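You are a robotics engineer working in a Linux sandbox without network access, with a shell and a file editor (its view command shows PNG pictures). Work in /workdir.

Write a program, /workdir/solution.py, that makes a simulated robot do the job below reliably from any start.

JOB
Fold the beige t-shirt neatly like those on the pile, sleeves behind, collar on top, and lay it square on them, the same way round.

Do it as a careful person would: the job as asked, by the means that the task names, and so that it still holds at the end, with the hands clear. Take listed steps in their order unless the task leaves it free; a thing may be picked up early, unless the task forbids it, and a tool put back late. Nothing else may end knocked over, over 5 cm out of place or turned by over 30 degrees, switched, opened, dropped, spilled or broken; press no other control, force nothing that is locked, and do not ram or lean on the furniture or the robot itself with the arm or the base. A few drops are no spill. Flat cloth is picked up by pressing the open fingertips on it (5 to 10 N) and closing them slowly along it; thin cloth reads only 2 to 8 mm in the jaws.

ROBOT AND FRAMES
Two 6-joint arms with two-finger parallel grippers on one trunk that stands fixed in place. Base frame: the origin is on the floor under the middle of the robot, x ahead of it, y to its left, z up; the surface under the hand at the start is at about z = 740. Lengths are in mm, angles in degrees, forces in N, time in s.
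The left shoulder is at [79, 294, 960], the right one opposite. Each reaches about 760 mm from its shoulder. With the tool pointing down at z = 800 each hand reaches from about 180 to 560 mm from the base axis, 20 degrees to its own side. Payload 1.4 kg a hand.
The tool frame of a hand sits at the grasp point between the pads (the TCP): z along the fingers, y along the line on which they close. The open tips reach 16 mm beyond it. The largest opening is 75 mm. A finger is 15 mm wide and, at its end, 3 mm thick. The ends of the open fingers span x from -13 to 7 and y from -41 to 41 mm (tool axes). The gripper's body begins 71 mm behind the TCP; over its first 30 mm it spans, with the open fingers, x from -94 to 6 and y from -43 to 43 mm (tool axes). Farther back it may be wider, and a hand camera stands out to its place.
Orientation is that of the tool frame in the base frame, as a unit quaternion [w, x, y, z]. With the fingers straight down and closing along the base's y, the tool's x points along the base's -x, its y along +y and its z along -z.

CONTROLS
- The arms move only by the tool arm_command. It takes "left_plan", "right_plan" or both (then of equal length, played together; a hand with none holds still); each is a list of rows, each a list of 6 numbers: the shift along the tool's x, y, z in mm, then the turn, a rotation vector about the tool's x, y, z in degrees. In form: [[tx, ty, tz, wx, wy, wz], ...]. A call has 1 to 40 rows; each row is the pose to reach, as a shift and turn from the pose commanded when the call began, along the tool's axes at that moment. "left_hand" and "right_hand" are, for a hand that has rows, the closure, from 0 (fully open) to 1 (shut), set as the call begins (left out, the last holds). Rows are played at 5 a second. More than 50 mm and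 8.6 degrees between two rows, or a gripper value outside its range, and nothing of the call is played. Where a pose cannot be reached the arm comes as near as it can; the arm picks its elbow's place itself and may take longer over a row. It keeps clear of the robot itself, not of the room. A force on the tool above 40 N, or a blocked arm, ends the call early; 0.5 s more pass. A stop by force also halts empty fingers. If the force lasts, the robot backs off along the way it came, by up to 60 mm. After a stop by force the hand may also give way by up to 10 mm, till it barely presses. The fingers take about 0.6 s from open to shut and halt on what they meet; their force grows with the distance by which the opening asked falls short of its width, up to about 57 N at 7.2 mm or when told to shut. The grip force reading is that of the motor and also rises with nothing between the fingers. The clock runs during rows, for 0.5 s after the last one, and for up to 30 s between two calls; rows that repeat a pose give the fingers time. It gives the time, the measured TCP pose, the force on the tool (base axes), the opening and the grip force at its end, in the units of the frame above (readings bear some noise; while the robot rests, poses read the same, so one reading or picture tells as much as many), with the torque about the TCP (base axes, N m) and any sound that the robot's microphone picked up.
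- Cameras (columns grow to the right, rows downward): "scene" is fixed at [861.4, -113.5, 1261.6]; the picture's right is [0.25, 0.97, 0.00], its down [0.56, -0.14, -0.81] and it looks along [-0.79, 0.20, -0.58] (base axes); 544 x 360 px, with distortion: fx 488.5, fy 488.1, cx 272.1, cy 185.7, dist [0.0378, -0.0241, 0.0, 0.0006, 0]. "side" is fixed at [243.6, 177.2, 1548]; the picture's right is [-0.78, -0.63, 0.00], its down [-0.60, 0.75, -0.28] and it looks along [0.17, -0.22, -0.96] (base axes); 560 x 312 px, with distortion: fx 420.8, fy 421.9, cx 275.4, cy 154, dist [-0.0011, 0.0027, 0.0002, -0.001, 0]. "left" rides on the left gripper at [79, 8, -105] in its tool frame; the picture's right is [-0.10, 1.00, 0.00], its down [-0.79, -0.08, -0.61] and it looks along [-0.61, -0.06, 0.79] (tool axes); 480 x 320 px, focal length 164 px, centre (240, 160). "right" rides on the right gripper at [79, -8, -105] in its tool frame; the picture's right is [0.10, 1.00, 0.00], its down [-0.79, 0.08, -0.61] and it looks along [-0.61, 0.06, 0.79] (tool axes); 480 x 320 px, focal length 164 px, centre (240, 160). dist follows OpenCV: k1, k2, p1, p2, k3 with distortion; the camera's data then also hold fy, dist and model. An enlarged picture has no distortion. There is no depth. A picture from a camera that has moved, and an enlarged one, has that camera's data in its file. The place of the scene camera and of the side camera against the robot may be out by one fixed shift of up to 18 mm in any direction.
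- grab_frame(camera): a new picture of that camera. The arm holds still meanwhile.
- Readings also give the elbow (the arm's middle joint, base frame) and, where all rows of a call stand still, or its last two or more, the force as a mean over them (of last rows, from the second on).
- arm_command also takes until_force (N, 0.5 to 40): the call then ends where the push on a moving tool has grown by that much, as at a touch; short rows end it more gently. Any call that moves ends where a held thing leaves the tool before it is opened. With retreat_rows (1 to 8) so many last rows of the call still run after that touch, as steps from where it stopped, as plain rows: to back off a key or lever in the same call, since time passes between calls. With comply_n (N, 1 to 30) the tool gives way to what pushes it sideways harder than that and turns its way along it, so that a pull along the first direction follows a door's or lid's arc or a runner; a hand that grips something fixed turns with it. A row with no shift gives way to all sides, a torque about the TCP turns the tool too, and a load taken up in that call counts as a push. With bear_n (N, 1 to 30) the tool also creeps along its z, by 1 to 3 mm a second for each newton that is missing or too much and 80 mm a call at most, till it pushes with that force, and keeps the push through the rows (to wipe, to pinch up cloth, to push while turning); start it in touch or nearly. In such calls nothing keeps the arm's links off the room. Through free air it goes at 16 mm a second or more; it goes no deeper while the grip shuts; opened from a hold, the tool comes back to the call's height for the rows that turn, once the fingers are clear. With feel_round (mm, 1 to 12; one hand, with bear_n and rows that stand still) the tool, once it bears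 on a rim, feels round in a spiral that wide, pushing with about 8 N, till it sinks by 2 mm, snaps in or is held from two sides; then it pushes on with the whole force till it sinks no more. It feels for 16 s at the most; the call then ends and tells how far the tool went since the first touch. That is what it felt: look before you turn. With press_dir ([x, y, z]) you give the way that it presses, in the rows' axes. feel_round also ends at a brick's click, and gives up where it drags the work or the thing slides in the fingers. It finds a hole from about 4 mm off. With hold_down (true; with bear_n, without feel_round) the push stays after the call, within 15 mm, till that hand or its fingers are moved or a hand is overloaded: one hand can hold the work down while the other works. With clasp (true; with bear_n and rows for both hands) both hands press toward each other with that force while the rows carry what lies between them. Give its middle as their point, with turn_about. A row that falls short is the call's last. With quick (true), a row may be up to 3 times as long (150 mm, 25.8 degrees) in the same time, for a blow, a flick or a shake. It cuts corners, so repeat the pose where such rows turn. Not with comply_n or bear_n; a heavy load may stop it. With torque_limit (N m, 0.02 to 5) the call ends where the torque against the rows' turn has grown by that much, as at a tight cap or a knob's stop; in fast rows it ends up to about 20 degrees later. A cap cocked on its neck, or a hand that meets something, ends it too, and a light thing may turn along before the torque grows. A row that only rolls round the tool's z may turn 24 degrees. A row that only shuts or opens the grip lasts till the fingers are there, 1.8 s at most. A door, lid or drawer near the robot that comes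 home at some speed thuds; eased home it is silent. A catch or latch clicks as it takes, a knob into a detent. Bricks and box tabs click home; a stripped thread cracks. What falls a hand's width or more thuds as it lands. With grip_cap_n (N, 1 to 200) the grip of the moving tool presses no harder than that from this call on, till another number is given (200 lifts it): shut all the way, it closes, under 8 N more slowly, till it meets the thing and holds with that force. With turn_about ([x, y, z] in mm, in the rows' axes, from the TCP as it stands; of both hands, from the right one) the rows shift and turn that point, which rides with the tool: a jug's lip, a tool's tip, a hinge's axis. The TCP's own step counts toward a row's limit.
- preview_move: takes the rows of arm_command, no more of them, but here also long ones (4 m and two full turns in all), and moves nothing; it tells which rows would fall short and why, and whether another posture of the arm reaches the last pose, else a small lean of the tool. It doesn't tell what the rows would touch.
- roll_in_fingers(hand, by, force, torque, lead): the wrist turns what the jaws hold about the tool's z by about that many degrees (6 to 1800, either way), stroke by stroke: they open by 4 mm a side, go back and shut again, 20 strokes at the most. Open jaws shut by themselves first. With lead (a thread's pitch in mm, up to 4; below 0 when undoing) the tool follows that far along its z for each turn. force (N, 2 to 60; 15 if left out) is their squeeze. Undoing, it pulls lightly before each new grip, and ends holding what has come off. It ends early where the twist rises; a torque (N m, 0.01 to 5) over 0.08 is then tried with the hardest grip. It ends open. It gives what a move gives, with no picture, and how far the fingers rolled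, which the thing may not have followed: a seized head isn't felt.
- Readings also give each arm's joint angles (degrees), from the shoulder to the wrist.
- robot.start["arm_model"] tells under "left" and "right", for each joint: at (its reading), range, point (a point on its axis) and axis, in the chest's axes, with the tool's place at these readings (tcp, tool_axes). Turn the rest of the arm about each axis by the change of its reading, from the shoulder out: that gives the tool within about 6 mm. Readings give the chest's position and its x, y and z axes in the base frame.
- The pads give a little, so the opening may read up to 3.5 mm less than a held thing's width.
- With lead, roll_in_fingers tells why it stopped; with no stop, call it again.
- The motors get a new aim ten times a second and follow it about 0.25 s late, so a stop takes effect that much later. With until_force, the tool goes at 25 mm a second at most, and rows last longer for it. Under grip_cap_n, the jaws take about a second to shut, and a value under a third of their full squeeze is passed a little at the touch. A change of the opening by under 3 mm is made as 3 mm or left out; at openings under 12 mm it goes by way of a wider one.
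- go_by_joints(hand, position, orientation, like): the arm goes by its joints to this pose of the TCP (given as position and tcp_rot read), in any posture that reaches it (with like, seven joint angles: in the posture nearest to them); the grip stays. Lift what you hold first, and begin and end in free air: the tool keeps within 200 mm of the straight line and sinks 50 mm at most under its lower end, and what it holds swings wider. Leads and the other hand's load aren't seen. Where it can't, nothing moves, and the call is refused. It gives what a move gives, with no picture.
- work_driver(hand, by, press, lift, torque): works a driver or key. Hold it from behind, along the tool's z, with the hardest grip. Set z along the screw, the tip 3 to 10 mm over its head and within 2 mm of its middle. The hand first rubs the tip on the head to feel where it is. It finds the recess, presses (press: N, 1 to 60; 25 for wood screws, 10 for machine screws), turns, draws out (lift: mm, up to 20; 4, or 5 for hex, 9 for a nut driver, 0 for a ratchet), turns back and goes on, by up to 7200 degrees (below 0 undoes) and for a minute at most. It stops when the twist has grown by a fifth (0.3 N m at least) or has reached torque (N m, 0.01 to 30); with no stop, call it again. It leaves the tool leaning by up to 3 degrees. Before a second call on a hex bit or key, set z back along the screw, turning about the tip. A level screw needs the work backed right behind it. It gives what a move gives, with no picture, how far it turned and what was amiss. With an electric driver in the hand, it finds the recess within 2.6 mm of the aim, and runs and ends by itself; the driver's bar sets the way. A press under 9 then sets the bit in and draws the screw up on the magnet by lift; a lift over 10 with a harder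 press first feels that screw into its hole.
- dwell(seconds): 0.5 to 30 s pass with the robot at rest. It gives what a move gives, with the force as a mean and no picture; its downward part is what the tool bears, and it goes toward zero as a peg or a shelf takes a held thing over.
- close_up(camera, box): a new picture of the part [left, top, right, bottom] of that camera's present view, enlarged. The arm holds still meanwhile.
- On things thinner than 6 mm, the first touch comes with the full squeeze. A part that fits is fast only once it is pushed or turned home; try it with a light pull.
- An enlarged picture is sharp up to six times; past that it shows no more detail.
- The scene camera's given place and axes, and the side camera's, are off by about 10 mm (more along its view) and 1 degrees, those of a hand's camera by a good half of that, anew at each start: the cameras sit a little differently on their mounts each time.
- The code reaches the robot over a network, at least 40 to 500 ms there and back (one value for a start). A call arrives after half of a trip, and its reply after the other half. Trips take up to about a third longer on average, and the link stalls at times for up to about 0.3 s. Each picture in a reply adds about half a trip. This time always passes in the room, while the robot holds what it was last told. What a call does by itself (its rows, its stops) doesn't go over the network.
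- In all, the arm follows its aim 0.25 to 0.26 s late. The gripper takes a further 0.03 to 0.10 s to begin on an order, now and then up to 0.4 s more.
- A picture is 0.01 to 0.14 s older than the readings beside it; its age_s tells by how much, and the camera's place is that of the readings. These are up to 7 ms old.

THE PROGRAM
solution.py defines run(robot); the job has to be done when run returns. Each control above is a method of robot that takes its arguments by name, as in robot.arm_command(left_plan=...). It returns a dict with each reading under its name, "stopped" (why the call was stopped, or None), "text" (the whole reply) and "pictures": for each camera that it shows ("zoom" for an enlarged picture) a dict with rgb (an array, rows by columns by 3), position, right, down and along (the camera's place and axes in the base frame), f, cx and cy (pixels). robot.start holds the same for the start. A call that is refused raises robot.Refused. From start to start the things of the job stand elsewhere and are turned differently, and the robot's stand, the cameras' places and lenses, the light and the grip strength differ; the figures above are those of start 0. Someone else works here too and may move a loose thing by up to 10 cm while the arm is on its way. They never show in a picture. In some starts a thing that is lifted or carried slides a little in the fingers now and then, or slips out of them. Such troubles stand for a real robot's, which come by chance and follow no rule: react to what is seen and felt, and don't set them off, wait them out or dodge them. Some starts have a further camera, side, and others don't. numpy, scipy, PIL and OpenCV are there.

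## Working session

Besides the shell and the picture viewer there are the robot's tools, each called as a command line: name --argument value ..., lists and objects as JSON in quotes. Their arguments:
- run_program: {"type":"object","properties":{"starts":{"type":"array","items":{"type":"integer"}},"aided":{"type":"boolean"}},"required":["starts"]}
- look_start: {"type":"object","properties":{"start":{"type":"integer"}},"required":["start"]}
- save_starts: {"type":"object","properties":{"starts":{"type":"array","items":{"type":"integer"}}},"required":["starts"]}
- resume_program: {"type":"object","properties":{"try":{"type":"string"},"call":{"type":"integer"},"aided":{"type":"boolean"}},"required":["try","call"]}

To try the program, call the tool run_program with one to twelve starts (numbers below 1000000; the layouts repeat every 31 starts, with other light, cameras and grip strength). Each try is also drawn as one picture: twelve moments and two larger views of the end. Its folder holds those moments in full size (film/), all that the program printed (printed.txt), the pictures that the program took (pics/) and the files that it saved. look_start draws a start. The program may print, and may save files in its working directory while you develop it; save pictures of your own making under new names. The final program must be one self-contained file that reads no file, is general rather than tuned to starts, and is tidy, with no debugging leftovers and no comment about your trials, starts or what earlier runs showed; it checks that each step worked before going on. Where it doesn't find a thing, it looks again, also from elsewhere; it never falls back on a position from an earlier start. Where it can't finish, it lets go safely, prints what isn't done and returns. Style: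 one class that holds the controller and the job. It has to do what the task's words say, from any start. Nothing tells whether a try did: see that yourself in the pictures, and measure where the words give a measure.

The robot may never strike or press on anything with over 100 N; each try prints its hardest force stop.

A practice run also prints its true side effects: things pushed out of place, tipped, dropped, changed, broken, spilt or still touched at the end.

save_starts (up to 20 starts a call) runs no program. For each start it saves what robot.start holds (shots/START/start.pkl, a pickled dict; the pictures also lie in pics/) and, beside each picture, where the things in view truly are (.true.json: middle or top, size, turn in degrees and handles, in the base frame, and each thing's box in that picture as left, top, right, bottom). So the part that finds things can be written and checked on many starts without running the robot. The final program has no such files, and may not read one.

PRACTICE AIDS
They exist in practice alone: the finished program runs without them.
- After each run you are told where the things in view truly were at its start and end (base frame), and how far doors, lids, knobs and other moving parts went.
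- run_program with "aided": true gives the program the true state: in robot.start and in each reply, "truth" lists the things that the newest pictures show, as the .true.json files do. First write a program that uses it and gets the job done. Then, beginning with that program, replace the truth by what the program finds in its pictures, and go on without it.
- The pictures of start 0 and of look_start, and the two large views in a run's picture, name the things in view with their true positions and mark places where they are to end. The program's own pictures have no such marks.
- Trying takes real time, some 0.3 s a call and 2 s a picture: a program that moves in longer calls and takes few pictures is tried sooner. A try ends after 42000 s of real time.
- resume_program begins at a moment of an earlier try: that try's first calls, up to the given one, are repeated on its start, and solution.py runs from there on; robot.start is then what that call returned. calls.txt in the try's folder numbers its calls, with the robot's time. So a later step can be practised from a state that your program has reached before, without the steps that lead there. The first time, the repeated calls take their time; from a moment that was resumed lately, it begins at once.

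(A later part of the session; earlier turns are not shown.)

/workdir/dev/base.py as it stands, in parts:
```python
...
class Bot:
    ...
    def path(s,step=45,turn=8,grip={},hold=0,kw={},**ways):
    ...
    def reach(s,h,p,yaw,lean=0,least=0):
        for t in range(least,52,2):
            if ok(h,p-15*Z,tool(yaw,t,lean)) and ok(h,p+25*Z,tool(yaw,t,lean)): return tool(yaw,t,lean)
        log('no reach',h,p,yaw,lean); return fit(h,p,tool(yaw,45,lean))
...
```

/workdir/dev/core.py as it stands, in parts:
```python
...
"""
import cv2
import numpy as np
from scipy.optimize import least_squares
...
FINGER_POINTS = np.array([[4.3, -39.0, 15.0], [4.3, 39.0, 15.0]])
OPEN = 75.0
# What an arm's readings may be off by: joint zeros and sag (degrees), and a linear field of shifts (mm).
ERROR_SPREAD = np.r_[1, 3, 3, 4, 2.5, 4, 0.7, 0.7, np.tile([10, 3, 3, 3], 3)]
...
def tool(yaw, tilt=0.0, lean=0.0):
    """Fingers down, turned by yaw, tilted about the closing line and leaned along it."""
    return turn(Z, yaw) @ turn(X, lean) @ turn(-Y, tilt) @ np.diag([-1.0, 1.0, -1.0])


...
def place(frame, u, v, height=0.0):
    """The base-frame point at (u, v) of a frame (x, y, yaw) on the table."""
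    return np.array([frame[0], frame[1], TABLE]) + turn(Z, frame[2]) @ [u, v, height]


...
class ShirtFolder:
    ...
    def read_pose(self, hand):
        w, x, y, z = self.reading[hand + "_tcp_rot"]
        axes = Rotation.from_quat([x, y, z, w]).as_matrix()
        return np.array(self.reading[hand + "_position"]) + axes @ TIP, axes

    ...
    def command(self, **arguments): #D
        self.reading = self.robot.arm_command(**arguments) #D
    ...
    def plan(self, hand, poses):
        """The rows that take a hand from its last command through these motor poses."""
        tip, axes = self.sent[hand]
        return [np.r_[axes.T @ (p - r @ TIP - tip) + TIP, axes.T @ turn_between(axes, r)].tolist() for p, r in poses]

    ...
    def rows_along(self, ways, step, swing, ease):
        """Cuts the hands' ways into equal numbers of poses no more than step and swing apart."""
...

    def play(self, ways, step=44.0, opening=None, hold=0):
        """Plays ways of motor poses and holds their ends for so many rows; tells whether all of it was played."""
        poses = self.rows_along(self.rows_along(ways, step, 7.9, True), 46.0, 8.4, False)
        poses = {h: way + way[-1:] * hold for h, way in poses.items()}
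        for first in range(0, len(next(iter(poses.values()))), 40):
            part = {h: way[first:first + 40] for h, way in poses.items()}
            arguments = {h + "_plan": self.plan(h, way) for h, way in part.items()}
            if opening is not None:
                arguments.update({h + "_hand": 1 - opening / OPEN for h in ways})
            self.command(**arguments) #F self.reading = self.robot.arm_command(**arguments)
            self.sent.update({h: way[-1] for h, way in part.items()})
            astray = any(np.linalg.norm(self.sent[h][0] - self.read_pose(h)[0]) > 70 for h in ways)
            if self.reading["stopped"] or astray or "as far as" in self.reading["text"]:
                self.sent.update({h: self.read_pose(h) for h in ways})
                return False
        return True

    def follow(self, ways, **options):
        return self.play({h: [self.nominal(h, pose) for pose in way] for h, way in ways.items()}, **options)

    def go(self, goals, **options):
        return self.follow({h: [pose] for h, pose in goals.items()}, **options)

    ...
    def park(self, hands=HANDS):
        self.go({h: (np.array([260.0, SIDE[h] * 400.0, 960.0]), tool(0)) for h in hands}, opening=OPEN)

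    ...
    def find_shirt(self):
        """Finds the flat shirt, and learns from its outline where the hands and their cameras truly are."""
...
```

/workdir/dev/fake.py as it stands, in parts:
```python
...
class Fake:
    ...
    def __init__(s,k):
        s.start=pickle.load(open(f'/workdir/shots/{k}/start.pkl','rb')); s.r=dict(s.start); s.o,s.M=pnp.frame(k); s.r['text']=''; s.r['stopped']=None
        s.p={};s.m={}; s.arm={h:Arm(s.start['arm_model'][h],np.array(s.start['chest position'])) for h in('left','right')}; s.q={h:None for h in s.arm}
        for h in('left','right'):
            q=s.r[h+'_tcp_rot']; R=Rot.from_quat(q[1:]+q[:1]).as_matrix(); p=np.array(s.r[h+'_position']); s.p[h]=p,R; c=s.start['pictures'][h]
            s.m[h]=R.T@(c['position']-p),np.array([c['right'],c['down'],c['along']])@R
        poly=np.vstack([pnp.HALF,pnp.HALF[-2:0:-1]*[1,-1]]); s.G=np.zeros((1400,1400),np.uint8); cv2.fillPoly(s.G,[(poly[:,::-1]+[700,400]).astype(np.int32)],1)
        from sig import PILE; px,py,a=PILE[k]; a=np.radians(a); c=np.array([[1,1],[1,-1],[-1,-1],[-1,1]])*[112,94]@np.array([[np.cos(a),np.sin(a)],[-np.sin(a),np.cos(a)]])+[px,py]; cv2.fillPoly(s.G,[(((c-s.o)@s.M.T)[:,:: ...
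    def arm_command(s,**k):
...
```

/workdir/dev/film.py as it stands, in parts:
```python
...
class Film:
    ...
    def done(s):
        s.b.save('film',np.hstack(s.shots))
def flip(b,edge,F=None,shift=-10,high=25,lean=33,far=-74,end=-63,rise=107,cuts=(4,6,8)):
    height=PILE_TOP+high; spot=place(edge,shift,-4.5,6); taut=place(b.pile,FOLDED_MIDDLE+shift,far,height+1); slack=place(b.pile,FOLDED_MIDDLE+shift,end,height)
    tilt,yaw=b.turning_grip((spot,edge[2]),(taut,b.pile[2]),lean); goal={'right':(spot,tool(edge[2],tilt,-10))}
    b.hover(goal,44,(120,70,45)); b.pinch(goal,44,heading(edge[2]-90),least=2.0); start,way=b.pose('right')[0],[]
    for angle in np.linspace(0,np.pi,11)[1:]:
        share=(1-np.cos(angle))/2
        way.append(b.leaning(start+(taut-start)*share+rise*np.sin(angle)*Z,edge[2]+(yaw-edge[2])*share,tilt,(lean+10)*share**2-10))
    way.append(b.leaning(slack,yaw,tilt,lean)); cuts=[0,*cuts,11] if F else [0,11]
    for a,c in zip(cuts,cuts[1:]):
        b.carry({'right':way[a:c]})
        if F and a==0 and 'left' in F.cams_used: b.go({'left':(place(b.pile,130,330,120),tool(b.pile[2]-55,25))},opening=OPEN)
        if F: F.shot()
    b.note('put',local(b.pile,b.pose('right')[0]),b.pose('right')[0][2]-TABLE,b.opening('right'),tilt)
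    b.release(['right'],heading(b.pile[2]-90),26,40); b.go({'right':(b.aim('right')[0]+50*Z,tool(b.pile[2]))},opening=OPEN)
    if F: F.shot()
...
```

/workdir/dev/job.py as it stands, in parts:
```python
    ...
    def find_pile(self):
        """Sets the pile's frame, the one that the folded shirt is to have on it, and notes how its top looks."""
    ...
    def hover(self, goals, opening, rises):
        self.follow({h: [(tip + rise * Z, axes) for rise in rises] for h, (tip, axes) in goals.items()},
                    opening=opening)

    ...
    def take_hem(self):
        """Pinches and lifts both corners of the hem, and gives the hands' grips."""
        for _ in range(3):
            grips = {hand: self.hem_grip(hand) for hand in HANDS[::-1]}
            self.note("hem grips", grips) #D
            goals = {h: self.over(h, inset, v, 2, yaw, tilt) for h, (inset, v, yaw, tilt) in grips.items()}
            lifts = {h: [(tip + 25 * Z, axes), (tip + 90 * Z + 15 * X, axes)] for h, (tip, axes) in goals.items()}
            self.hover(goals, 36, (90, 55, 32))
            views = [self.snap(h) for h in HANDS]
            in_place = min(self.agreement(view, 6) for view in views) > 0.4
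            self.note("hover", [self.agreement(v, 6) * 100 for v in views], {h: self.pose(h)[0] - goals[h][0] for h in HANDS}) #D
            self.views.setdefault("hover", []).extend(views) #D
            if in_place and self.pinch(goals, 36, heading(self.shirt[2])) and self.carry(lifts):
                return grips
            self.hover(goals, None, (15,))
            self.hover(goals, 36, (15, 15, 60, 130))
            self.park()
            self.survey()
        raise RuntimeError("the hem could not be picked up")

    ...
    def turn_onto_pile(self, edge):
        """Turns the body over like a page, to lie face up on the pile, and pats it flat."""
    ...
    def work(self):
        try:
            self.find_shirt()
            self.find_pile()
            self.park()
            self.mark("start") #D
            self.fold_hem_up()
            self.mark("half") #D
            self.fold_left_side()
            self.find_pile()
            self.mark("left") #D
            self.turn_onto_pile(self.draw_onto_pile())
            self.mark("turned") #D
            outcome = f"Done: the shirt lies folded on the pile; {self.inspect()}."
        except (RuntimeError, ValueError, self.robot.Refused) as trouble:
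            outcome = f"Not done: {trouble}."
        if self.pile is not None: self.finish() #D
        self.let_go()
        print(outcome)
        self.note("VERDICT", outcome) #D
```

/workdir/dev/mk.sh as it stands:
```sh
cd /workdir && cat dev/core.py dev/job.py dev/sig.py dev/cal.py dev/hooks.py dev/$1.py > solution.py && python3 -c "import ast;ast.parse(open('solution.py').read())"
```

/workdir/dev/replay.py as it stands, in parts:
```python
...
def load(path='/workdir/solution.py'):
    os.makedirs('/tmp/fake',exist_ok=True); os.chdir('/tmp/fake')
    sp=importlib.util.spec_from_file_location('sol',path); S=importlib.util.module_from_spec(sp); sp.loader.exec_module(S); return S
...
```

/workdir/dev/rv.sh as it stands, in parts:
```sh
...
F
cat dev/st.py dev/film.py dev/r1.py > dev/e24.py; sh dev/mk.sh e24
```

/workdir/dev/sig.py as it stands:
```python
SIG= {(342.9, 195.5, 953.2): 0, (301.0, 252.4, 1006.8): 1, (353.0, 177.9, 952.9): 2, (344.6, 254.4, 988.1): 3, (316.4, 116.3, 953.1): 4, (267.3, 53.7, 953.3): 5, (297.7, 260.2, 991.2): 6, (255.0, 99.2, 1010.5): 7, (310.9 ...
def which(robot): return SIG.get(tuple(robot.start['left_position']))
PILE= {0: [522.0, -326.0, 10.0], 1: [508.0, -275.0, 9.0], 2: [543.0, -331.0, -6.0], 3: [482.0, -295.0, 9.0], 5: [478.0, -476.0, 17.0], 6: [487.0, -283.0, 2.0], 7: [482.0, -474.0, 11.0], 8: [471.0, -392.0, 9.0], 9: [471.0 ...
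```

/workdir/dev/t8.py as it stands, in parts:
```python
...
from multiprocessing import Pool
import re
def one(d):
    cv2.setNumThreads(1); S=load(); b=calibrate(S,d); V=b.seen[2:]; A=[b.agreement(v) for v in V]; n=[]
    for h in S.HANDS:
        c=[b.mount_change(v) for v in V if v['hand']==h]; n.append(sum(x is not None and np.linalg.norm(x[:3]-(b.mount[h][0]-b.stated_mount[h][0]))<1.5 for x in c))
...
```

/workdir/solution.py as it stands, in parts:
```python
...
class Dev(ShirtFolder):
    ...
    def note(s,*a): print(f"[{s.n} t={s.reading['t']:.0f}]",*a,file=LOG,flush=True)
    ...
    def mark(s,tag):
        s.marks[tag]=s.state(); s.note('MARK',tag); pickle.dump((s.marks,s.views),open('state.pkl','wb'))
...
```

```bash
cd /workdir && python3 - <<'E'
s=open('dev/core.py').read()
a=s.index('    def play(self'); c=s.index('    def follow(self')
s=s[:a]+'''    def play(self, ways, step=44.0, opening=None, hold=0):
        """Plays ways of motor poses, on past rows that fall short; tells whether the hands got to their ends."""
        poses = self.rows_along(self.rows_along(ways, step, 7.9, True), 46.0, 8.4, False)
        poses = {h: way + way[-1:] * hold for h, way in poses.items()}
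        arguments = {h + "_plan": self.plan(h, way[:MOST_ROWS]) for h, way in poses.items()}
        if opening is not None:
            arguments.update({h + "_hand": 1 - opening / OPEN for h in ways})
        self.command(**arguments) #F self.reading = self.robot.arm_command(**arguments)
        short = dict(re.findall(r"(left|right) hand out of reach[^:]*: row (\\d+)", self.reading["text"]))
        played = min(map(int, short.values()), default=MOST_ROWS)
        self.sent.update({h: way[:played][-1] for h, way in poses.items()})
        astray = any(np.linalg.norm(self.sent[h][0] - self.read_pose(h)[0]) > 70 for h in ways)
        halted = astray or bool(self.reading["stopped"])
        self.sent.update({h: self.read_pose(h) for h in (ways if halted else short)})
        rest = {h: way[played:] for h, way in poses.items() if way[played:]}
        if rest and not halted:
            return self.play(rest, step, opening)
        return not (halted or short)

'''+s[c:]
s=s.replace("import cv2\n","import re\n\nimport cv2\n",1).replace("OPEN = 75.0\n","OPEN, MOST_ROWS = 75.0, 40\n")
open('dev/core.py','w').write(s)
s=open('dev/job.py').read()
s=s.replace("""            self.hover(goals, 36, (90, 55, 32))
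""","""            self.follow({h: [lifts[h][-1], (tip + 32 * Z, axes)] for h, (tip, axes) in goals.items()}, opening=36)
""")
open('dev/job.py','w').write(s)
import pickle,glob
sig={tuple(pickle.load(open(f'shots/{k}/start.pkl','rb'))['left_position']):k for k in range(100,112)}
open('dev/sig.py','a').write(f'\nSIG.update({sig})\n')
s=open('dev/film.py').read()
s=s.replace("b.go({'left':(place(b.pile,130,330,120),tool(b.pile[2]-55,25))},opening=OPEN)","c0=place(b.pile,315,0); p0=np.array([270,max(c0[1]+340,-10),860]); b.go({'left':(p0,tool(np.degrees(np.arctan2(*(c0-p0)[1::-1])),25))},opening=OPEN)")
open('dev/film.py','w').write(s)
E
cat > dev/e27b.py <<'E'
STARTS=[106,109,20,17,30,26,0,103,110,102,101,15]
class Exp(Dev):
    def turn_over(b,edge):
        F=Film(b); flip(b,edge,F,cuts=(4,6),**b.var); del F.shots[2:]; F.done(); b.park(['left']); return True
def run(robot):
    b=Exp(robot); i=STARTS.index(which(robot)); b.var=dict(shift=[-18,-28][i%2],rise=[55,80][(i//2)%2]); b.note('VARIANT',which(robot),*b.var.values())
    try: b.work(); b.mark('end')
    except Exception as e:
        import traceback; b.note(traceback.format_exc())
E
sed -i 's/        if F: F.shot()$/        if F and c<11: F.shot()/' dev/film.py; sed -i 's/^    if F: F.shot()$//' dev/film.py; cat dev/film.py dev/e27b.py > dev/e27.py; sh dev/mk.sh e27; python3 - <<'E'
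import sys,os; sys.path.insert(0,'/workdir/dev'); sys.path.insert(0,'/workdir'); os.chdir('/tmp/fake')
from fake import Fake
import solution as S, numpy as np
for k in (30,1):
    b=S.Exp(Fake(k)); b.var={}; b.find_shirt(); b.find_pile(); b.park(); b.take_hem(); b.park(); b.turn_onto_pile(np.r_[S.place(b.pile,312,250)[:2],b.pile[2]-3]); print('ok')
E
sed -i "s|^            self.turn_onto_pile(self.draw_onto_pile())|            edge = self.draw_onto_pile()\n            self.mark(\"drawn\") #D\n            self.turn_onto_pile(edge)|" dev/job.py; sh dev/mk.sh e27; grep -n "draw_onto_pile()" -A3 solution.py
```

```text
ok
ok
985:            edge = self.draw_onto_pile()
986-            self.mark("drawn") #D
987-            self.turn_onto_pile(edge)
988-            self.mark("turned") #D
```

run_program --starts '[106,109,20,17,30,26,0,103,110,102,101,15]' --aided true

```text
start 106: the program ran to its end; ended at 300 s after 160 calls; force stops 0; side effects: none; picture: runs/036_start106/film.png
truly, at the start (base frame, mm): beige t-shirt middle [459.0, -53.0, 742.0], its own corners (two of the hem, then the upper outer ends) [[279.0, -274.0, 742.0], [191.0, 47.0, 742.0], [503.0, 221.0, 743.0], [636.0, -266.0, 743.0]], the middle of its top edge [654.0, 1.0, 742.0], 100% lying open; water pan middle [194.0, 352.0, 772.0], turned -75.0 degrees; side handle middle [409.0, 364.0, 762.0], turned -75.0 degrees; lid knob middle [307.0, 393.0, 757.0], turned -75.0 degrees; handle rest middle [402.0, 388.0, 750.0], turned -75.0 degrees; side handle middle [396.0, 412.0, 762.0], turned -75.0 degrees; folded beige t-shirt middle [498.0, -443.0, 771.0], turned -66.0 degrees; folded beige t-shirt middle [498.0, -433.0, 750.0], turned -69.0 degrees
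truly, at the end (base frame, mm): beige t-shirt middle [481.0, -441.0, 793.0], its own corners (two of the hem, then the upper outer ends) [[536.0, -359.0, 792.0], [559.0, -464.0, 794.0], [486.0, -394.0, 787.0], [521.0, -469.0, 790.0]], the middle of its top edge [595.0, -396.0, 783.0], 30% lying open; lid knob middle [307.0, 393.0, 757.0], turned -75.0 degrees; water pan middle [194.0, 352.0, 772.0], turned -75.0 degrees; side handle middle [396.0, 412.0, 762.0], turned -75.0 degrees; smoker lid middle [314.0, 540.0, 775.0], turned -75.0 degrees; side handle middle [409.0, 364.0, 762.0], turned -75.0 degrees; fire door middle [112.0, 488.0, 784.0], turned -75.0 degrees; handle rest middle [402.0, 388.0, 750.0], turned -75.0 degrees; folded beige t-shirt middle [498.0, -443.0, 771.0], turned -66.0 degrees; folded beige t-shirt middle [498.0, -433.0, 750.0], turned -69.0 degrees; parts stand middle [88.0, 572.0, 763.0], turned -75.0 degrees; fire bowl middle [238.0, 753.0, 790.0], turned -75.0 degrees; leaflet middle [606.0, 605.0, 873.0], turned -75.0 degrees
Done: the shirt lies folded on the pile; its edges are within 8 mm of the pile's, its collar within 8 mm of the middle.

start 109: the program ran to its end; ended at 293 s after 157 calls; force stops 0; side effects: none; picture: runs/036_start109/film.png
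truly, at the start (base frame, mm): beige t-shirt middle [530.0, 89.0, 742.0], its own corners (two of the hem, then the upper outer ends) [[350.0, -133.0, 742.0], [262.0, 188.0, 742.0], [574.0, 363.0, 743.0], [707.0, -124.0, 743.0]], the middle of its top edge [725.0, 142.0, 742.0], 100% lying open; water pan middle [265.0, 493.0, 772.0], turned -75.0 degrees; side handle middle [480.0, 505.0, 762.0], turned -75.0 degrees; folded beige t-shirt middle [551.0, -345.0, 771.0], turned -85.0 degrees; lid knob middle [378.0, 535.0, 757.0], turned -75.0 degrees; folded beige t-shirt middle [552.0, -338.0, 750.0], turned -87.0 degrees; handle rest middle [473.0, 530.0, 750.0], turned -75.0 degrees; side handle middle [466.0, 554.0, 762.0], turned -75.0 degrees
truly, at the end (base frame, mm): beige t-shirt middle [533.0, -344.0, 794.0], its own corners (two of the hem, then the upper outer ends) [[602.0, -328.0, 791.0], [611.0, -391.0, 802.0], [538.0, -274.0, 793.0], [567.0, -398.0, 786.0]], the middle of its top edge [656.0, -328.0, 783.0], 27% lying open; water pan middle [265.0, 493.0, 772.0], turned -75.0 degrees; lid knob middle [378.0, 535.0, 757.0], turned -75.0 degrees; side handle middle [480.0, 505.0, 762.0], turned -75.0 degrees; side handle middle [466.0, 554.0, 762.0], turned -75.0 degrees; handle rest middle [473.0, 530.0, 750.0], turned -75.0 degrees; folded beige t-shirt middle [553.0, -350.0, 771.0], turned -80.0 degrees; folded beige t-shirt middle [552.0, -339.0, 750.0], turned -87.0 degrees
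Done: the shirt lies folded on the pile; its edges are within 6 mm of the pile's, its collar within 2 mm of the middle.

start 20: the program ran to its end; ended at 260 s after 160 calls; force stops 0; side effects: none; picture: runs/036_start20/film.png
truly, at the start (base frame, mm): beige t-shirt middle [459.0, 89.0, 742.0], its own corners (two of the hem, then the upper outer ends) [[279.0, -133.0, 742.0], [191.0, 188.0, 742.0], [503.0, 363.0, 743.0], [636.0, -124.0, 743.0]], the middle of its top edge [654.0, 142.0, 742.0], 100% lying open; side handle middle [409.0, 505.0, 762.0], turned -75.0 degrees; water pan middle [194.0, 493.0, 772.0], turned -75.0 degrees; lid knob middle [307.0, 535.0, 757.0], turned -75.0 degrees; handle rest middle [402.0, 530.0, 750.0], turned -75.0 degrees; side handle middle [396.0, 554.0, 762.0], turned -75.0 degrees; folded beige t-shirt middle [496.0, -330.0, 771.0], turned -82.0 degrees; folded beige t-shirt middle [497.0, -322.0, 750.0], turned -85.0 degrees
truly, at the end (base frame, mm): beige t-shirt middle [475.0, -332.0, 796.0], its own corners (two of the hem, then the upper outer ends) [[561.0, -295.0, 783.0], [545.0, -373.0, 805.0], [486.0, -294.0, 790.0], [518.0, -382.0, 782.0]], the middle of its top edge [588.0, -315.0, 783.0], 28% lying open; water pan middle [194.0, 493.0, 772.0], turned -75.0 degrees; lid knob middle [307.0, 535.0, 757.0], turned -75.0 degrees; side handle middle [409.0, 505.0, 762.0], turned -75.0 degrees; handle rest middle [402.0, 530.0, 750.0], turned -75.0 degrees; folded beige t-shirt middle [496.0, -330.0, 771.0], turned -82.0 degrees; folded beige t-shirt middle [497.0, -322.0, 750.0], turned -85.0 degrees; fire door middle [112.0, 629.0, 784.0], turned -75.0 degrees; parts stand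 middle [88.0, 713.0, 763.0], turned -75.0 degrees
Done: the shirt lies folded on the pile; its edges are within 8 mm of the pile's, its collar within 6 mm of the middle.

start 17: the program ran to its end; ended at 260 s after 160 calls; force stops 0; side effects: none; picture: runs/036_start17/film.png
truly, at the start (base frame, mm): beige t-shirt middle [459.0, 89.0, 742.0], its own corners (two of the hem, then the upper outer ends) [[279.0, -133.0, 742.0], [191.0, 188.0, 742.0], [503.0, 363.0, 743.0], [636.0, -124.0, 743.0]], the middle of its top edge [654.0, 142.0, 742.0], 100% lying open; folded beige t-shirt middle [489.0, -321.0, 771.0], turned -64.0 degrees; folded beige t-shirt middle [489.0, -312.0, 750.0], turned -67.0 degrees; side handle middle [409.0, 505.0, 762.0], turned -75.0 degrees; water pan middle [194.0, 493.0, 772.0], turned -75.0 degrees; lid knob middle [307.0, 535.0, 757.0], turned -75.0 degrees; handle rest middle [402.0, 530.0, 750.0], turned -75.0 degrees; side handle middle [396.0, 554.0, 762.0], turned -75.0 degrees
truly, at the end (base frame, mm): beige t-shirt middle [467.0, -317.0, 793.0], its own corners (two of the hem, then the upper outer ends) [[528.0, -263.0, 792.0], [547.0, -336.0, 802.0], [455.0, -272.0, 790.0], [518.0, -348.0, 783.0]], the middle of its top edge [572.0, -271.0, 784.0], 28% lying open; water pan middle [194.0, 493.0, 772.0], turned -75.0 degrees; lid knob middle [307.0, 535.0, 757.0], turned -75.0 degrees; side handle middle [409.0, 505.0, 762.0], turned -75.0 degrees; side handle middle [396.0, 554.0, 762.0], turned -75.0 degrees; handle rest middle [402.0, 530.0, 750.0], turned -75.0 degrees; fire door middle [112.0, 629.0, 784.0], turned -75.0 degrees; folded beige t-shirt middle [489.0, -321.0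, 771.0], turned -64.0 degrees; folded beige t-shirt middle [489.0, -312.0, 750.0], turned -67.0 degrees; smoker lid middle [314.0, 682.0, 775.0], turned -75.0 degrees; parts stand middle [88.0, 713.0, 763.0], turned -75.0 degrees
Done: the shirt lies folded on the pile; its edges are within 10 mm of the pile's, its collar within 14 mm of the middle.

start 30: the program ran to its end; ended at 249 s after 159 calls; force stops 0; side effects: none; picture: runs/036_start30/film.png
truly, at the start (base frame, mm): beige t-shirt middle [459.0, -53.0, 742.0], its own corners (two of the hem, then the upper outer ends) [[279.0, -274.0, 742.0], [191.0, 47.0, 742.0], [503.0, 221.0, 743.0], [636.0, -266.0, 743.0]], the middle of its top edge [654.0, 1.0, 742.0], 100% lying open; folded beige t-shirt middle [502.0, -456.0, 771.0], turned -61.0 degrees; folded beige t-shirt middle [504.0, -449.0, 750.0], turned -63.0 degrees; water pan middle [194.0, 352.0, 772.0], turned -75.0 degrees; side handle middle [409.0, 364.0, 762.0], turned -75.0 degrees; lid knob middle [307.0, 393.0, 757.0], turned -75.0 degrees; handle rest middle [402.0, 388.0, 750.0], turned -75.0 degrees; side handle middle [396.0, 412.0, 762.0], turned -75.0 degrees
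truly, at the end (base frame, mm): beige t-shirt middle [489.0, -464.0, 793.0], its own corners (two of the hem, then the upper outer ends) [[552.0, -394.0, 787.0], [560.0, -477.0, 792.0], [482.0, -415.0, 791.0], [550.0, -484.0, 782.0]], the middle of its top edge [593.0, -403.0, 783.0], 29% lying open; lid knob middle [307.0, 393.0, 757.0], turned -75.0 degrees; water pan middle [194.0, 352.0, 772.0], turned -75.0 degrees; smoker lid middle [314.0, 540.0, 775.0], turned -75.0 degrees; fire door middle [112.0, 488.0, 784.0], turned -75.0 degrees; side handle middle [396.0, 412.0, 762.0], turned -75.0 degrees; side handle middle [409.0, 364.0, 762.0], turned -75.0 degrees; handle rest middle [402.0, 388.0, 750.0], turned -75.0 degrees; parts stand middle [88.0, 572.0, 763.0], turned -75.0 degrees; folded beige t-shirt middle [502.0, -456.0, 771.0], turned -61.0 degrees; folded beige t-shirt middle [504.0, -449.0, 750.0], turned -63.0 degrees; fire bowl middle [238.0, 753.0, 790.0], turned -75.0 degrees; leaflet middle [606.0, 605.0, 873.0], turned -75.0 degrees
Done: the shirt lies folded on the pile; its edges are within 10 mm of the pile's, its collar within 2 mm of the middle.

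start 26: the program ran to its end; ended at 296 s after 160 calls; force stops 0; side effects: none; picture: runs/036_start26/film.png
truly, at the start (base frame, mm): beige t-shirt middle [459.0, 18.0, 742.0], its own corners (two of the hem, then the upper outer ends) [[279.0, -204.0, 742.0], [191.0, 118.0, 742.0], [503.0, 292.0, 743.0], [636.0, -195.0, 743.0]], the middle of its top edge [654.0, 72.0, 742.0], 100% lying open; side handle middle [409.0, 435.0, 762.0], turned -75.0 degrees; water pan middle [194.0, 423.0, 772.0], turned -75.0 degrees; folded beige t-shirt middle [473.0, -386.0, 771.0], turned -79.0 degrees; lid knob middle [307.0, 464.0, 757.0], turned -75.0 degrees; folded beige t-shirt middle [474.0, -378.0, 750.0], turned -82.0 degrees; handle rest middle [402.0, 459.0, 750.0], turned -75.0 degrees; side handle middle [396.0, 483.0, 762.0], turned -75.0 degrees
truly, at the end (base frame, mm): beige t-shirt middle [458.0, -383.0, 794.0], its own corners (two of the hem, then the upper outer ends) [[534.0, -342.0, 786.0], [531.0, -427.0, 791.0], [448.0, -334.0, 798.0], [508.0, -422.0, 782.0]], the middle of its top edge [582.0, -357.0, 783.0], 29% lying open; lid knob middle [307.0, 464.0, 757.0], turned -75.0 degrees; water pan middle [194.0, 423.0, 772.0], turned -75.0 degrees; side handle middle [409.0, 435.0, 762.0], turned -75.0 degrees; side handle middle [396.0, 483.0, 762.0], turned -75.0 degrees; handle rest middle [402.0, 459.0, 750.0], turned -75.0 degrees; fire door middle [112.0, 558.0, 784.0], turned -75.0 degrees; smoker lid middle [314.0, 611.0, 775.0], turned -75.0 degrees; folded beige t-shirt middle [473.0, -386.0, 771.0], turned -79.0 degrees; folded beige t-shirt middle [474.0, -378.0, 750.0], turned -82.0 degrees; parts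 stand middle [88.0, 642.0, 763.0], turned -75.0 degrees
Done: the shirt lies folded on the pile; its edges are within 8 mm of the pile's, its collar within 6 mm of the middle.

start 0: the program ran to its end; ended at 251 s after 158 calls; force stops 0; side effects: none; picture: runs/036_start0/film.png
truly, at the start (base frame, mm): beige t-shirt middle [494.0, 53.0, 742.0], its own corners (two of the hem, then the upper outer ends) [[315.0, -168.0, 742.0], [227.0, 153.0, 742.0], [538.0, 327.0, 743.0], [671.0, -160.0, 743.0]], the middle of its top edge [690.0, 107.0, 742.0], 100% lying open; side handle middle [444.0, 470.0, 762.0], turned -75.0 degrees; water pan middle [230.0, 458.0, 772.0], turned -75.0 degrees; lid knob middle [343.0, 499.0, 757.0], turned -75.0 degrees; handle rest middle [438.0, 494.0, 750.0], turned -75.0 degrees; side handle middle [431.0, 518.0, 762.0], turned -75.0 degrees; folded beige t-shirt middle [522.0, -326.0, 771.0], turned -80.0 degrees; folded beige t-shirt middle [523.0, -318.0, 750.0], turned -83.0 degrees
truly, at the end (base frame, mm): beige t-shirt middle [507.0, -326.0, 793.0], its own corners (two of the hem, then the upper outer ends) [[590.0, -282.0, 784.0], [589.0, -374.0, 800.0], [511.0, -269.0, 790.0], [544.0, -370.0, 783.0]], the middle of its top edge [624.0, -305.0, 783.0], 28% lying open; water pan middle [230.0, 458.0, 772.0], turned -75.0 degrees; lid knob middle [343.0, 499.0, 757.0], turned -75.0 degrees; fire door middle [148.0, 594.0, 784.0], turned -75.0 degrees; handle rest middle [438.0, 494.0, 750.0], turned -75.0 degrees; folded beige t-shirt middle [522.0, -326.0, 771.0], turned -80.0 degrees; folded beige t-shirt middle [523.0, -318.0, 750.0], turned -83.0 degrees; parts stand middle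 [123.0, 678.0, 763.0], turned -75.0 degrees
Done: the shirt lies folded on the pile; its edges are within 6 mm of the pile's, its collar within 2 mm of the middle.

start 103: the program ran to its end; ended at 259 s after 160 calls; force stops 0; side effects: none; picture: runs/036_start103/film.png
truly, at the start (base frame, mm): beige t-shirt middle [459.0, 18.0, 742.0], its own corners (two of the hem, then the upper outer ends) [[279.0, -204.0, 742.0], [191.0, 118.0, 742.0], [503.0, 292.0, 743.0], [636.0, -195.0, 743.0]], the middle of its top edge [654.0, 72.0, 742.0], 100% lying open; folded beige t-shirt middle [463.0, -370.0, 771.0], turned -83.0 degrees; folded beige t-shirt middle [464.0, -362.0, 750.0], turned -85.0 degrees; side handle middle [409.0, 435.0, 762.0], turned -75.0 degrees; water pan middle [194.0, 423.0, 772.0], turned -75.0 degrees; lid knob middle [307.0, 464.0, 757.0], turned -75.0 degrees; handle rest middle [402.0, 459.0, 750.0], turned -75.0 degrees; side handle middle [396.0, 483.0, 762.0], turned -75.0 degrees
truly, at the end (base frame, mm): beige t-shirt middle [451.0, -374.0, 795.0], its own corners (two of the hem, then the upper outer ends) [[545.0, -331.0, 786.0], [523.0, -417.0, 801.0], [465.0, -325.0, 790.0], [498.0, -419.0, 783.0]], the middle of its top edge [564.0, -359.0, 786.0], 27% lying open; lid knob middle [307.0, 464.0, 757.0], turned -75.0 degrees; water pan middle [194.0, 423.0, 772.0], turned -75.0 degrees; side handle middle [409.0, 435.0, 762.0], turned -75.0 degrees; side handle middle [396.0, 483.0, 762.0], turned -75.0 degrees; handle rest middle [402.0, 459.0, 750.0], turned -75.0 degrees; fire door middle [112.0, 558.0, 784.0], turned -75.0 degrees; smoker lid middle [314.0, 611.0, 775.0], turned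 -75.0 degrees; folded beige t-shirt middle [463.0, -370.0, 771.0], turned -83.0 degrees; folded beige t-shirt middle [464.0, -362.0, 750.0], turned -85.0 degrees; parts stand middle [88.0, 642.0, 763.0], turned -75.0 degrees
Done: the shirt lies folded on the pile; its edges are within 4 mm of the pile's, its collar within 2 mm of the middle.

start 110: the program ran to its end; ended at 268 s after 160 calls; force stops 0; side effects: none; picture: runs/036_start110/film.png
truly, at the start (base frame, mm): beige t-shirt middle [459.0, 89.0, 742.0], its own corners (two of the hem, then the upper outer ends) [[279.0, -133.0, 742.0], [191.0, 188.0, 742.0], [503.0, 363.0, 743.0], [636.0, -124.0, 743.0]], the middle of its top edge [654.0, 142.0, 742.0], 100% lying open; folded beige t-shirt middle [489.0, -321.0, 771.0], turned -64.0 degrees; folded beige t-shirt middle [489.0, -312.0, 750.0], turned -67.0 degrees; water pan middle [194.0, 493.0, 772.0], turned -75.0 degrees; side handle middle [409.0, 505.0, 762.0], turned -75.0 degrees; lid knob middle [307.0, 535.0, 757.0], turned -75.0 degrees
truly, at the end (base frame, mm): beige t-shirt middle [471.0, -321.0, 792.0], its own corners (two of the hem, then the upper outer ends) [[539.0, -251.0, 784.0], [538.0, -344.0, 794.0], [464.0, -270.0, 791.0], [522.0, -347.0, 783.0]], the middle of its top edge [582.0, -268.0, 783.0], 30% lying open; water pan middle [194.0, 493.0, 772.0], turned -75.0 degrees; lid knob middle [307.0, 535.0, 757.0], turned -75.0 degrees; side handle middle [409.0, 505.0, 762.0], turned -75.0 degrees; side handle middle [396.0, 554.0, 762.0], turned -75.0 degrees; handle rest middle [402.0, 530.0, 750.0], turned -75.0 degrees; folded beige t-shirt middle [489.0, -321.0, 771.0], turned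 -64.0 degrees; folded beige t-shirt middle [489.0, -312.0, 750.0], turned -67.0 degrees; smoker lid middle [314.0, 682.0, 775.0], turned -75.0 degrees
Done: the shirt lies folded on the pile; its edges are within 8 mm of the pile's, its collar within 8 mm of the middle.

start 102: the program ran to its end; ended at 300 s after 160 calls; force stops 0; side effects: none; picture: runs/036_start102/film.png
truly, at the start (base frame, mm): beige t-shirt middle [459.0, 18.0, 742.0], its own corners (two of the hem, then the upper outer ends) [[279.0, -204.0, 742.0], [191.0, 118.0, 742.0], [503.0, 292.0, 743.0], [636.0, -195.0, 743.0]], the middle of its top edge [654.0, 72.0, 742.0], 100% lying open; folded beige t-shirt middle [471.0, -390.0, 771.0], turned -86.0 degrees; water pan middle [194.0, 423.0, 772.0], turned -75.0 degrees; folded beige t-shirt middle [473.0, -384.0, 750.0], turned -89.0 degrees; side handle middle [409.0, 435.0, 762.0], turned -75.0 degrees; lid knob middle [307.0, 464.0, 757.0], turned -75.0 degrees; handle rest middle [402.0, 459.0, 750.0], turned -75.0 degrees; side handle middle [396.0, 483.0, 762.0], turned -75.0 degrees
truly, at the end (base frame, mm): beige t-shirt middle [452.0, -386.0, 792.0], its own corners (two of the hem, then the upper outer ends) [[537.0, -352.0, 785.0], [509.0, -437.0, 797.0], [470.0, -325.0, 791.0], [496.0, -439.0, 782.0]], the middle of its top edge [575.0, -376.0, 783.0], 29% lying open; lid knob middle [307.0, 464.0, 757.0], turned -75.0 degrees; water pan middle [194.0, 423.0, 772.0], turned -75.0 degrees; side handle middle [409.0, 435.0, 762.0], turned -75.0 degrees; handle rest middle [402.0, 459.0, 750.0], turned -75.0 degrees; smoker lid middle [314.0, 611.0, 775.0], turned -75.0 degrees; folded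 beige t-shirt middle [471.0, -390.0, 771.0], turned -86.0 degrees; fire door middle [112.0, 558.0, 784.0], turned -75.0 degrees; folded beige t-shirt middle [473.0, -384.0, 750.0], turned -89.0 degrees; parts stand middle [88.0, 642.0, 763.0], turned -75.0 degrees; leaflet middle [606.0, 675.0, 873.0], turned -75.0 degrees
Done: the shirt lies folded on the pile; its edges are within 12 mm of the pile's, its collar within 4 mm of the middle.

start 101: the program ran to its end; ended at 273 s after 159 calls; force stops 0; side effects: none; picture: runs/036_start101/film.png
truly, at the start (base frame, mm): beige t-shirt middle [459.0, 18.0, 742.0], its own corners (two of the hem, then the upper outer ends) [[279.0, -204.0, 742.0], [191.0, 118.0, 742.0], [503.0, 292.0, 743.0], [636.0, -195.0, 743.0]], the middle of its top edge [654.0, 72.0, 742.0], 100% lying open; folded beige t-shirt middle [471.0, -392.0, 771.0], turned -81.0 degrees; folded beige t-shirt middle [472.0, -384.0, 750.0], turned -84.0 degrees; water pan middle [194.0, 423.0, 772.0], turned -75.0 degrees; side handle middle [409.0, 435.0, 762.0], turned -75.0 degrees; lid knob middle [307.0, 464.0, 757.0], turned -75.0 degrees; handle rest middle [402.0, 459.0, 750.0], turned -75.0 degrees; side handle middle [396.0, 483.0, 762.0], turned -75.0 degrees
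truly, at the end (base frame, mm): beige t-shirt middle [449.0, -383.0, 793.0], its own corners (two of the hem, then the upper outer ends) [[531.0, -334.0, 785.0], [516.0, -423.0, 796.0], [460.0, -339.0, 793.0], [494.0, -423.0, 782.0]], the middle of its top edge [570.0, -368.0, 783.0], 30% lying open; water pan middle [194.0, 423.0, 772.0], turned -75.0 degrees; side handle middle [396.0, 483.0, 762.0], turned -75.0 degrees; handle rest middle [402.0, 459.0, 750.0], turned -75.0 degrees; smoker lid middle [314.0, 611.0, 775.0], turned -75.0 degrees; folded beige t-shirt middle [471.0, -392.0, 771.0], turned -81.0 degrees; folded beige t-shirt middle [472.0, -384.0, 750.0], turned -84.0 degrees; parts stand middle [88.0, 642.0, 763.0], turned -75.0 degrees
Done: the shirt lies folded on the pile; its edges are within 16 mm of the pile's, its collar within 12 mm of the middle.

start 15: the program ran to its end; ended at 252 s after 160 calls; force stops 0; side effects: none; picture: runs/036_start15/film.png
truly, at the start (base frame, mm): beige t-shirt middle [459.0, 18.0, 742.0], its own corners (two of the hem, then the upper outer ends) [[279.0, -204.0, 742.0], [191.0, 118.0, 742.0], [503.0, 292.0, 743.0], [636.0, -195.0, 743.0]], the middle of its top edge [654.0, 72.0, 742.0], 100% lying open; folded beige t-shirt middle [519.0, -383.0, 771.0], turned -62.0 degrees; folded beige t-shirt middle [521.0, -376.0, 750.0], turned -65.0 degrees; water pan middle [194.0, 423.0, 772.0], turned -75.0 degrees; side handle middle [409.0, 435.0, 762.0], turned -75.0 degrees; lid knob middle [307.0, 464.0, 757.0], turned -75.0 degrees; handle rest middle [402.0, 459.0, 750.0], turned -75.0 degrees; side handle middle [396.0, 483.0, 762.0], turned -75.0 degrees
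truly, at the end (base frame, mm): beige t-shirt middle [502.0, -385.0, 793.0], its own corners (two of the hem, then the upper outer ends) [[555.0, -322.0, 786.0], [568.0, -398.0, 801.0], [483.0, -348.0, 791.0], [555.0, -405.0, 782.0]], the middle of its top edge [602.0, -332.0, 787.0], 30% lying open; lid knob middle [307.0, 464.0, 757.0], turned -75.0 degrees; water pan middle [194.0, 423.0, 772.0], turned -75.0 degrees; side handle middle [409.0, 435.0, 762.0], turned -75.0 degrees; handle rest middle [402.0, 459.0, 750.0], turned -75.0 degrees; fire door middle [112.0, 558.0, 784.0], turned -75.0 degrees; smoker lid middle [314.0, 611.0, 775.0], turned -75.0 degrees; folded beige t-shirt middle [519.0, -383.0, 771.0], turned -62.0 degrees; folded beige t-shirt middle [521.0, -376.0, 750.0], turned -65.0 degrees; parts stand middle [88.0, 642.0, 763.0], turned -75.0 degrees; leaflet middle [606.0, 675.0, 873.0], turned -75.0 degrees
Done: the shirt lies folded on the pile; its edges are within 10 mm of the pile's, its collar within 12 mm of the middle.
```

```bash
cd /workdir; ls; ls dev | head -80; python3 dev/wid.py 36 2>&1 | tail -20; grep -n "def turn_over" -A45 dev/job.py
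```

```text
dev
pics
runs
shots
solution.py
start0
a.png
apex.py
b.png
ba.py
base.py
cal.py
cal12.pkl
cal16.pkl
cal4.pkl
cal9.pkl
chk.py
core.py
core_v1.py
core_v4.py
core_v8.py
dry.py
e0.py
e1.py
e10.py
e11.py
e12.py
e13.py
e14.py
e15.py
e16.py
e17.py
e18.py
e19.py
e2.py
e20.py
e21.py
e22.py
e23.py
e24.py
e25.py
e26.py
e27.py
e27b.py
e3.py
e4.py
e5.py
e6.py
e7.py
e8.py
e9.py
fake.py
film.py
final.py
grid.py
hooks.py
jfit.py
jfit2.py
jfit3.py
job.py
job_v1.py
job_v2.py
job_v3.py
job_v4.py
job_v5.py
job_v6.py
job_v7.py
job_v8.py
kin.py
last.py
lg.sh
mk.sh
mont.py
off.py
ov.py
pnp.py
r1.py
rect.py
reg.py
replay.py
res.py
rs.py
rv.sh
sheet.py
sig.py
sol_029.py
36   0 fold  63 swung  -81 edge 307 242  -4.8 put 294 -66 lean 15 | u -118 106  left  93 right  -92 (med  -86 in  -79) W 185 L 223 fill 0.90 neck 104   3 top 33
36  15 fold  71 swung  -75 edge 323 264  -8.4 put 285 -66 lean 39 | u -115 107  left 104 right -108 (med  -87 in  -73) W 212 L 222 fill 0.85 neck  97   6 top 36
36  17 fold  72 swung  -77 edge 320 267  -8.2 put 281 -65 lean 21 | u -117 107  left 105 right  -92 (med  -81 in  -73) W 197 L 224 fill 0.86 neck  97   9 top 35
36  20 fold  69 swung  -77 edge 313 237  -5.3 put 293 -66 lean 15 | u -115 100  left  91 right  -91 (med  -86 in  -81) W 182 L 215 fill 0.90 neck  93   2 top 40
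36  26 fold  68 swung  -77 edge 310 254  -1.4 put 284 -67 lean 15 | u -118 115  left 103 right  -94 (med  -86 in  -77) W 197 L 233 fill 0.87 neck 113   8 top 34
36  30 fold  73 swung  -76 edge 318 254  -6.2 put 296 -68 lean 39 | u -114 110  left 103 right -102 (med  -97 in  -89) W 206 L 225 fill 0.90 neck 105   2 top 33
36 101 fold  69 swung  -79 edge 312 264  -2.0 put 292 -66 lean 15 | u -129  99  left 105 right  -78 (med  -75 in  -73) W 183 L 228 fill 0.91 neck 102   8 top 31
36 102 fold  66 swung  -77 edge 307 244  -3.4 put 283 -66 lean 15 | u -120 111  left  98 right  -84 (med  -81 in  -75) W 182 L 231 fill 0.92 neck 105   7 top 35
36 103 fold  67 swung  -82 edge 309 236  -0.3 put 282 -66 lean 15 | u -110 110  left  91 right  -96 (med  -93 in  -89) W 186 L 220 fill 0.91 neck 102  -1 top 38
36 106 fold  66 swung  -72 edge 323 250  -6.2 put 294 -66 lean 39 | u -118 111  left 104 right  -86 (med  -82 in  -78) W 190 L 230 fill 0.91 neck 108   3 top 35
36 109 fold  59 swung  -80 edge 316 230  -6.7 put 284 -67 lean 18 | u -122 110  left  91 right  -86 (med  -84 in  -77) W 177 L 232 fill 0.89 neck 105   4 top 40
36 110 fold  68 swung  -82 edge 316 256  -7.1 put 293 -65 lean 24 | u -118 106  left 103 right  -84 (med  -82 in  -75) W 186 L 223 fill 0.93 neck 107   7 top 32
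326:    def turn_over(self, edge):
327-        """Takes the left edge in an arch to the pile's right side; tells whether it got there in the fingers."""
328-        shift, height, lean = -10, PILE_TOP + 25, 33
329-        spot = place(edge, shift, -4.5, 6)
330-        taut = place(self.pile, FOLDED_MIDDLE + shift, -74, height + 1)
331-        slack = place(self.pile, FOLDED_MIDDLE + shift, -63, height)
332-        tilt, yaw = self.turning_grip((spot, edge[2]), (taut, self.pile[2]), lean)
333-        goal = {"right": (spot, tool(edge[2], tilt, -10))}
334-        self.hover(goal, 44, (120, 70, 45))
335-        if not self.pinch(goal, 44, heading(edge[2] - 90), least=2.0):
336-            self.hover(goal, OPEN, (120,))
337-            return False
338-        start, way = self.pose("right")[0], []
339-        for angle in np.linspace(0, np.pi, 11)[1:]:
340-            share = (1 - np.cos(angle)) / 2
341-            way.append(self.leaning(start + (taut - start) * share + 107 * np.sin(angle) * Z,
342-                                    edge[2] + (yaw - edge[2]) * share, tilt, (lean + 10) * share ** 2 - 10))
343-        arrived = self.carry({"right": way + [self.leaning(slack, yaw, tilt, lean)]})
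344-        self.note("put", local(self.pile, self.pose("right")[0]), self.pose("right")[0][2] - TABLE, self.opening("right"), tilt, round(self.pile[2] - yaw), np.degrees(np.arcsin(self.pose("right")[1][2, 1]))) #D
345-        self.release(["right"], heading(self.pile[2] - 90), 26, 40)
346-        self.go({"right": (self.aim("right")[0] + 50 * Z, tool(self.pile[2]))}, opening=OPEN)
347-        return arrived
348-
349-    def turn_onto_pile(self, edge):
350-        """Turns the body over like a page, to lie face up on the pile, and pats it flat."""
351-        for _ in range(3):
352-            edge = None if self.turn_over(edge) else self.find_left_edge()
353-            if edge is None:
354-                spots = (0, -50), (-72, -50), (-72, 50), (0, 50), (66, 50), (66, -50)
355-                self.pat("right", [place(self.pile, FOLDED_MIDDLE + u, v, PILE_TOP + 14) for u, v in spots])
356-                return
357-        raise RuntimeError("the shirt could not be turned onto the pile")
358-
359-    def inspect(self):
360-        """Checks the shirt on the pile by its outline and against the pile's former top; gives its measures."""
361-        pile, self.pile = self.pile, None
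362-        views = self.view_pile(pile, PILE_TOP + 20, (-90,))
363-        us, vs = np.arange(-165.0, 165), np.arange(-160.0, 160)
364-        cloth = np.argwhere(self.cloth_patch(views, pile, us + PILE_MIDDLE, vs, PILE_TOP + 15)) + [us[0], vs[0]]
365-        self.pile = pile
366-        self.views["result"] = views #D
367-        if not len(cloth):
368-            raise RuntimeError("the shirt is not seen on the pile")
369-        beyond = np.array([-cloth.min(0), cloth.max(0)]) - PILE_SIZE / 2
370-        top, model = self.pattern(views[0], PILE_TOP + 28, 48), self.pile_pattern
371-        match = cv2.matchTemplate(top[4:-4, 4:-4], model, cv2.TM_CCOEFF_NORMED)
```

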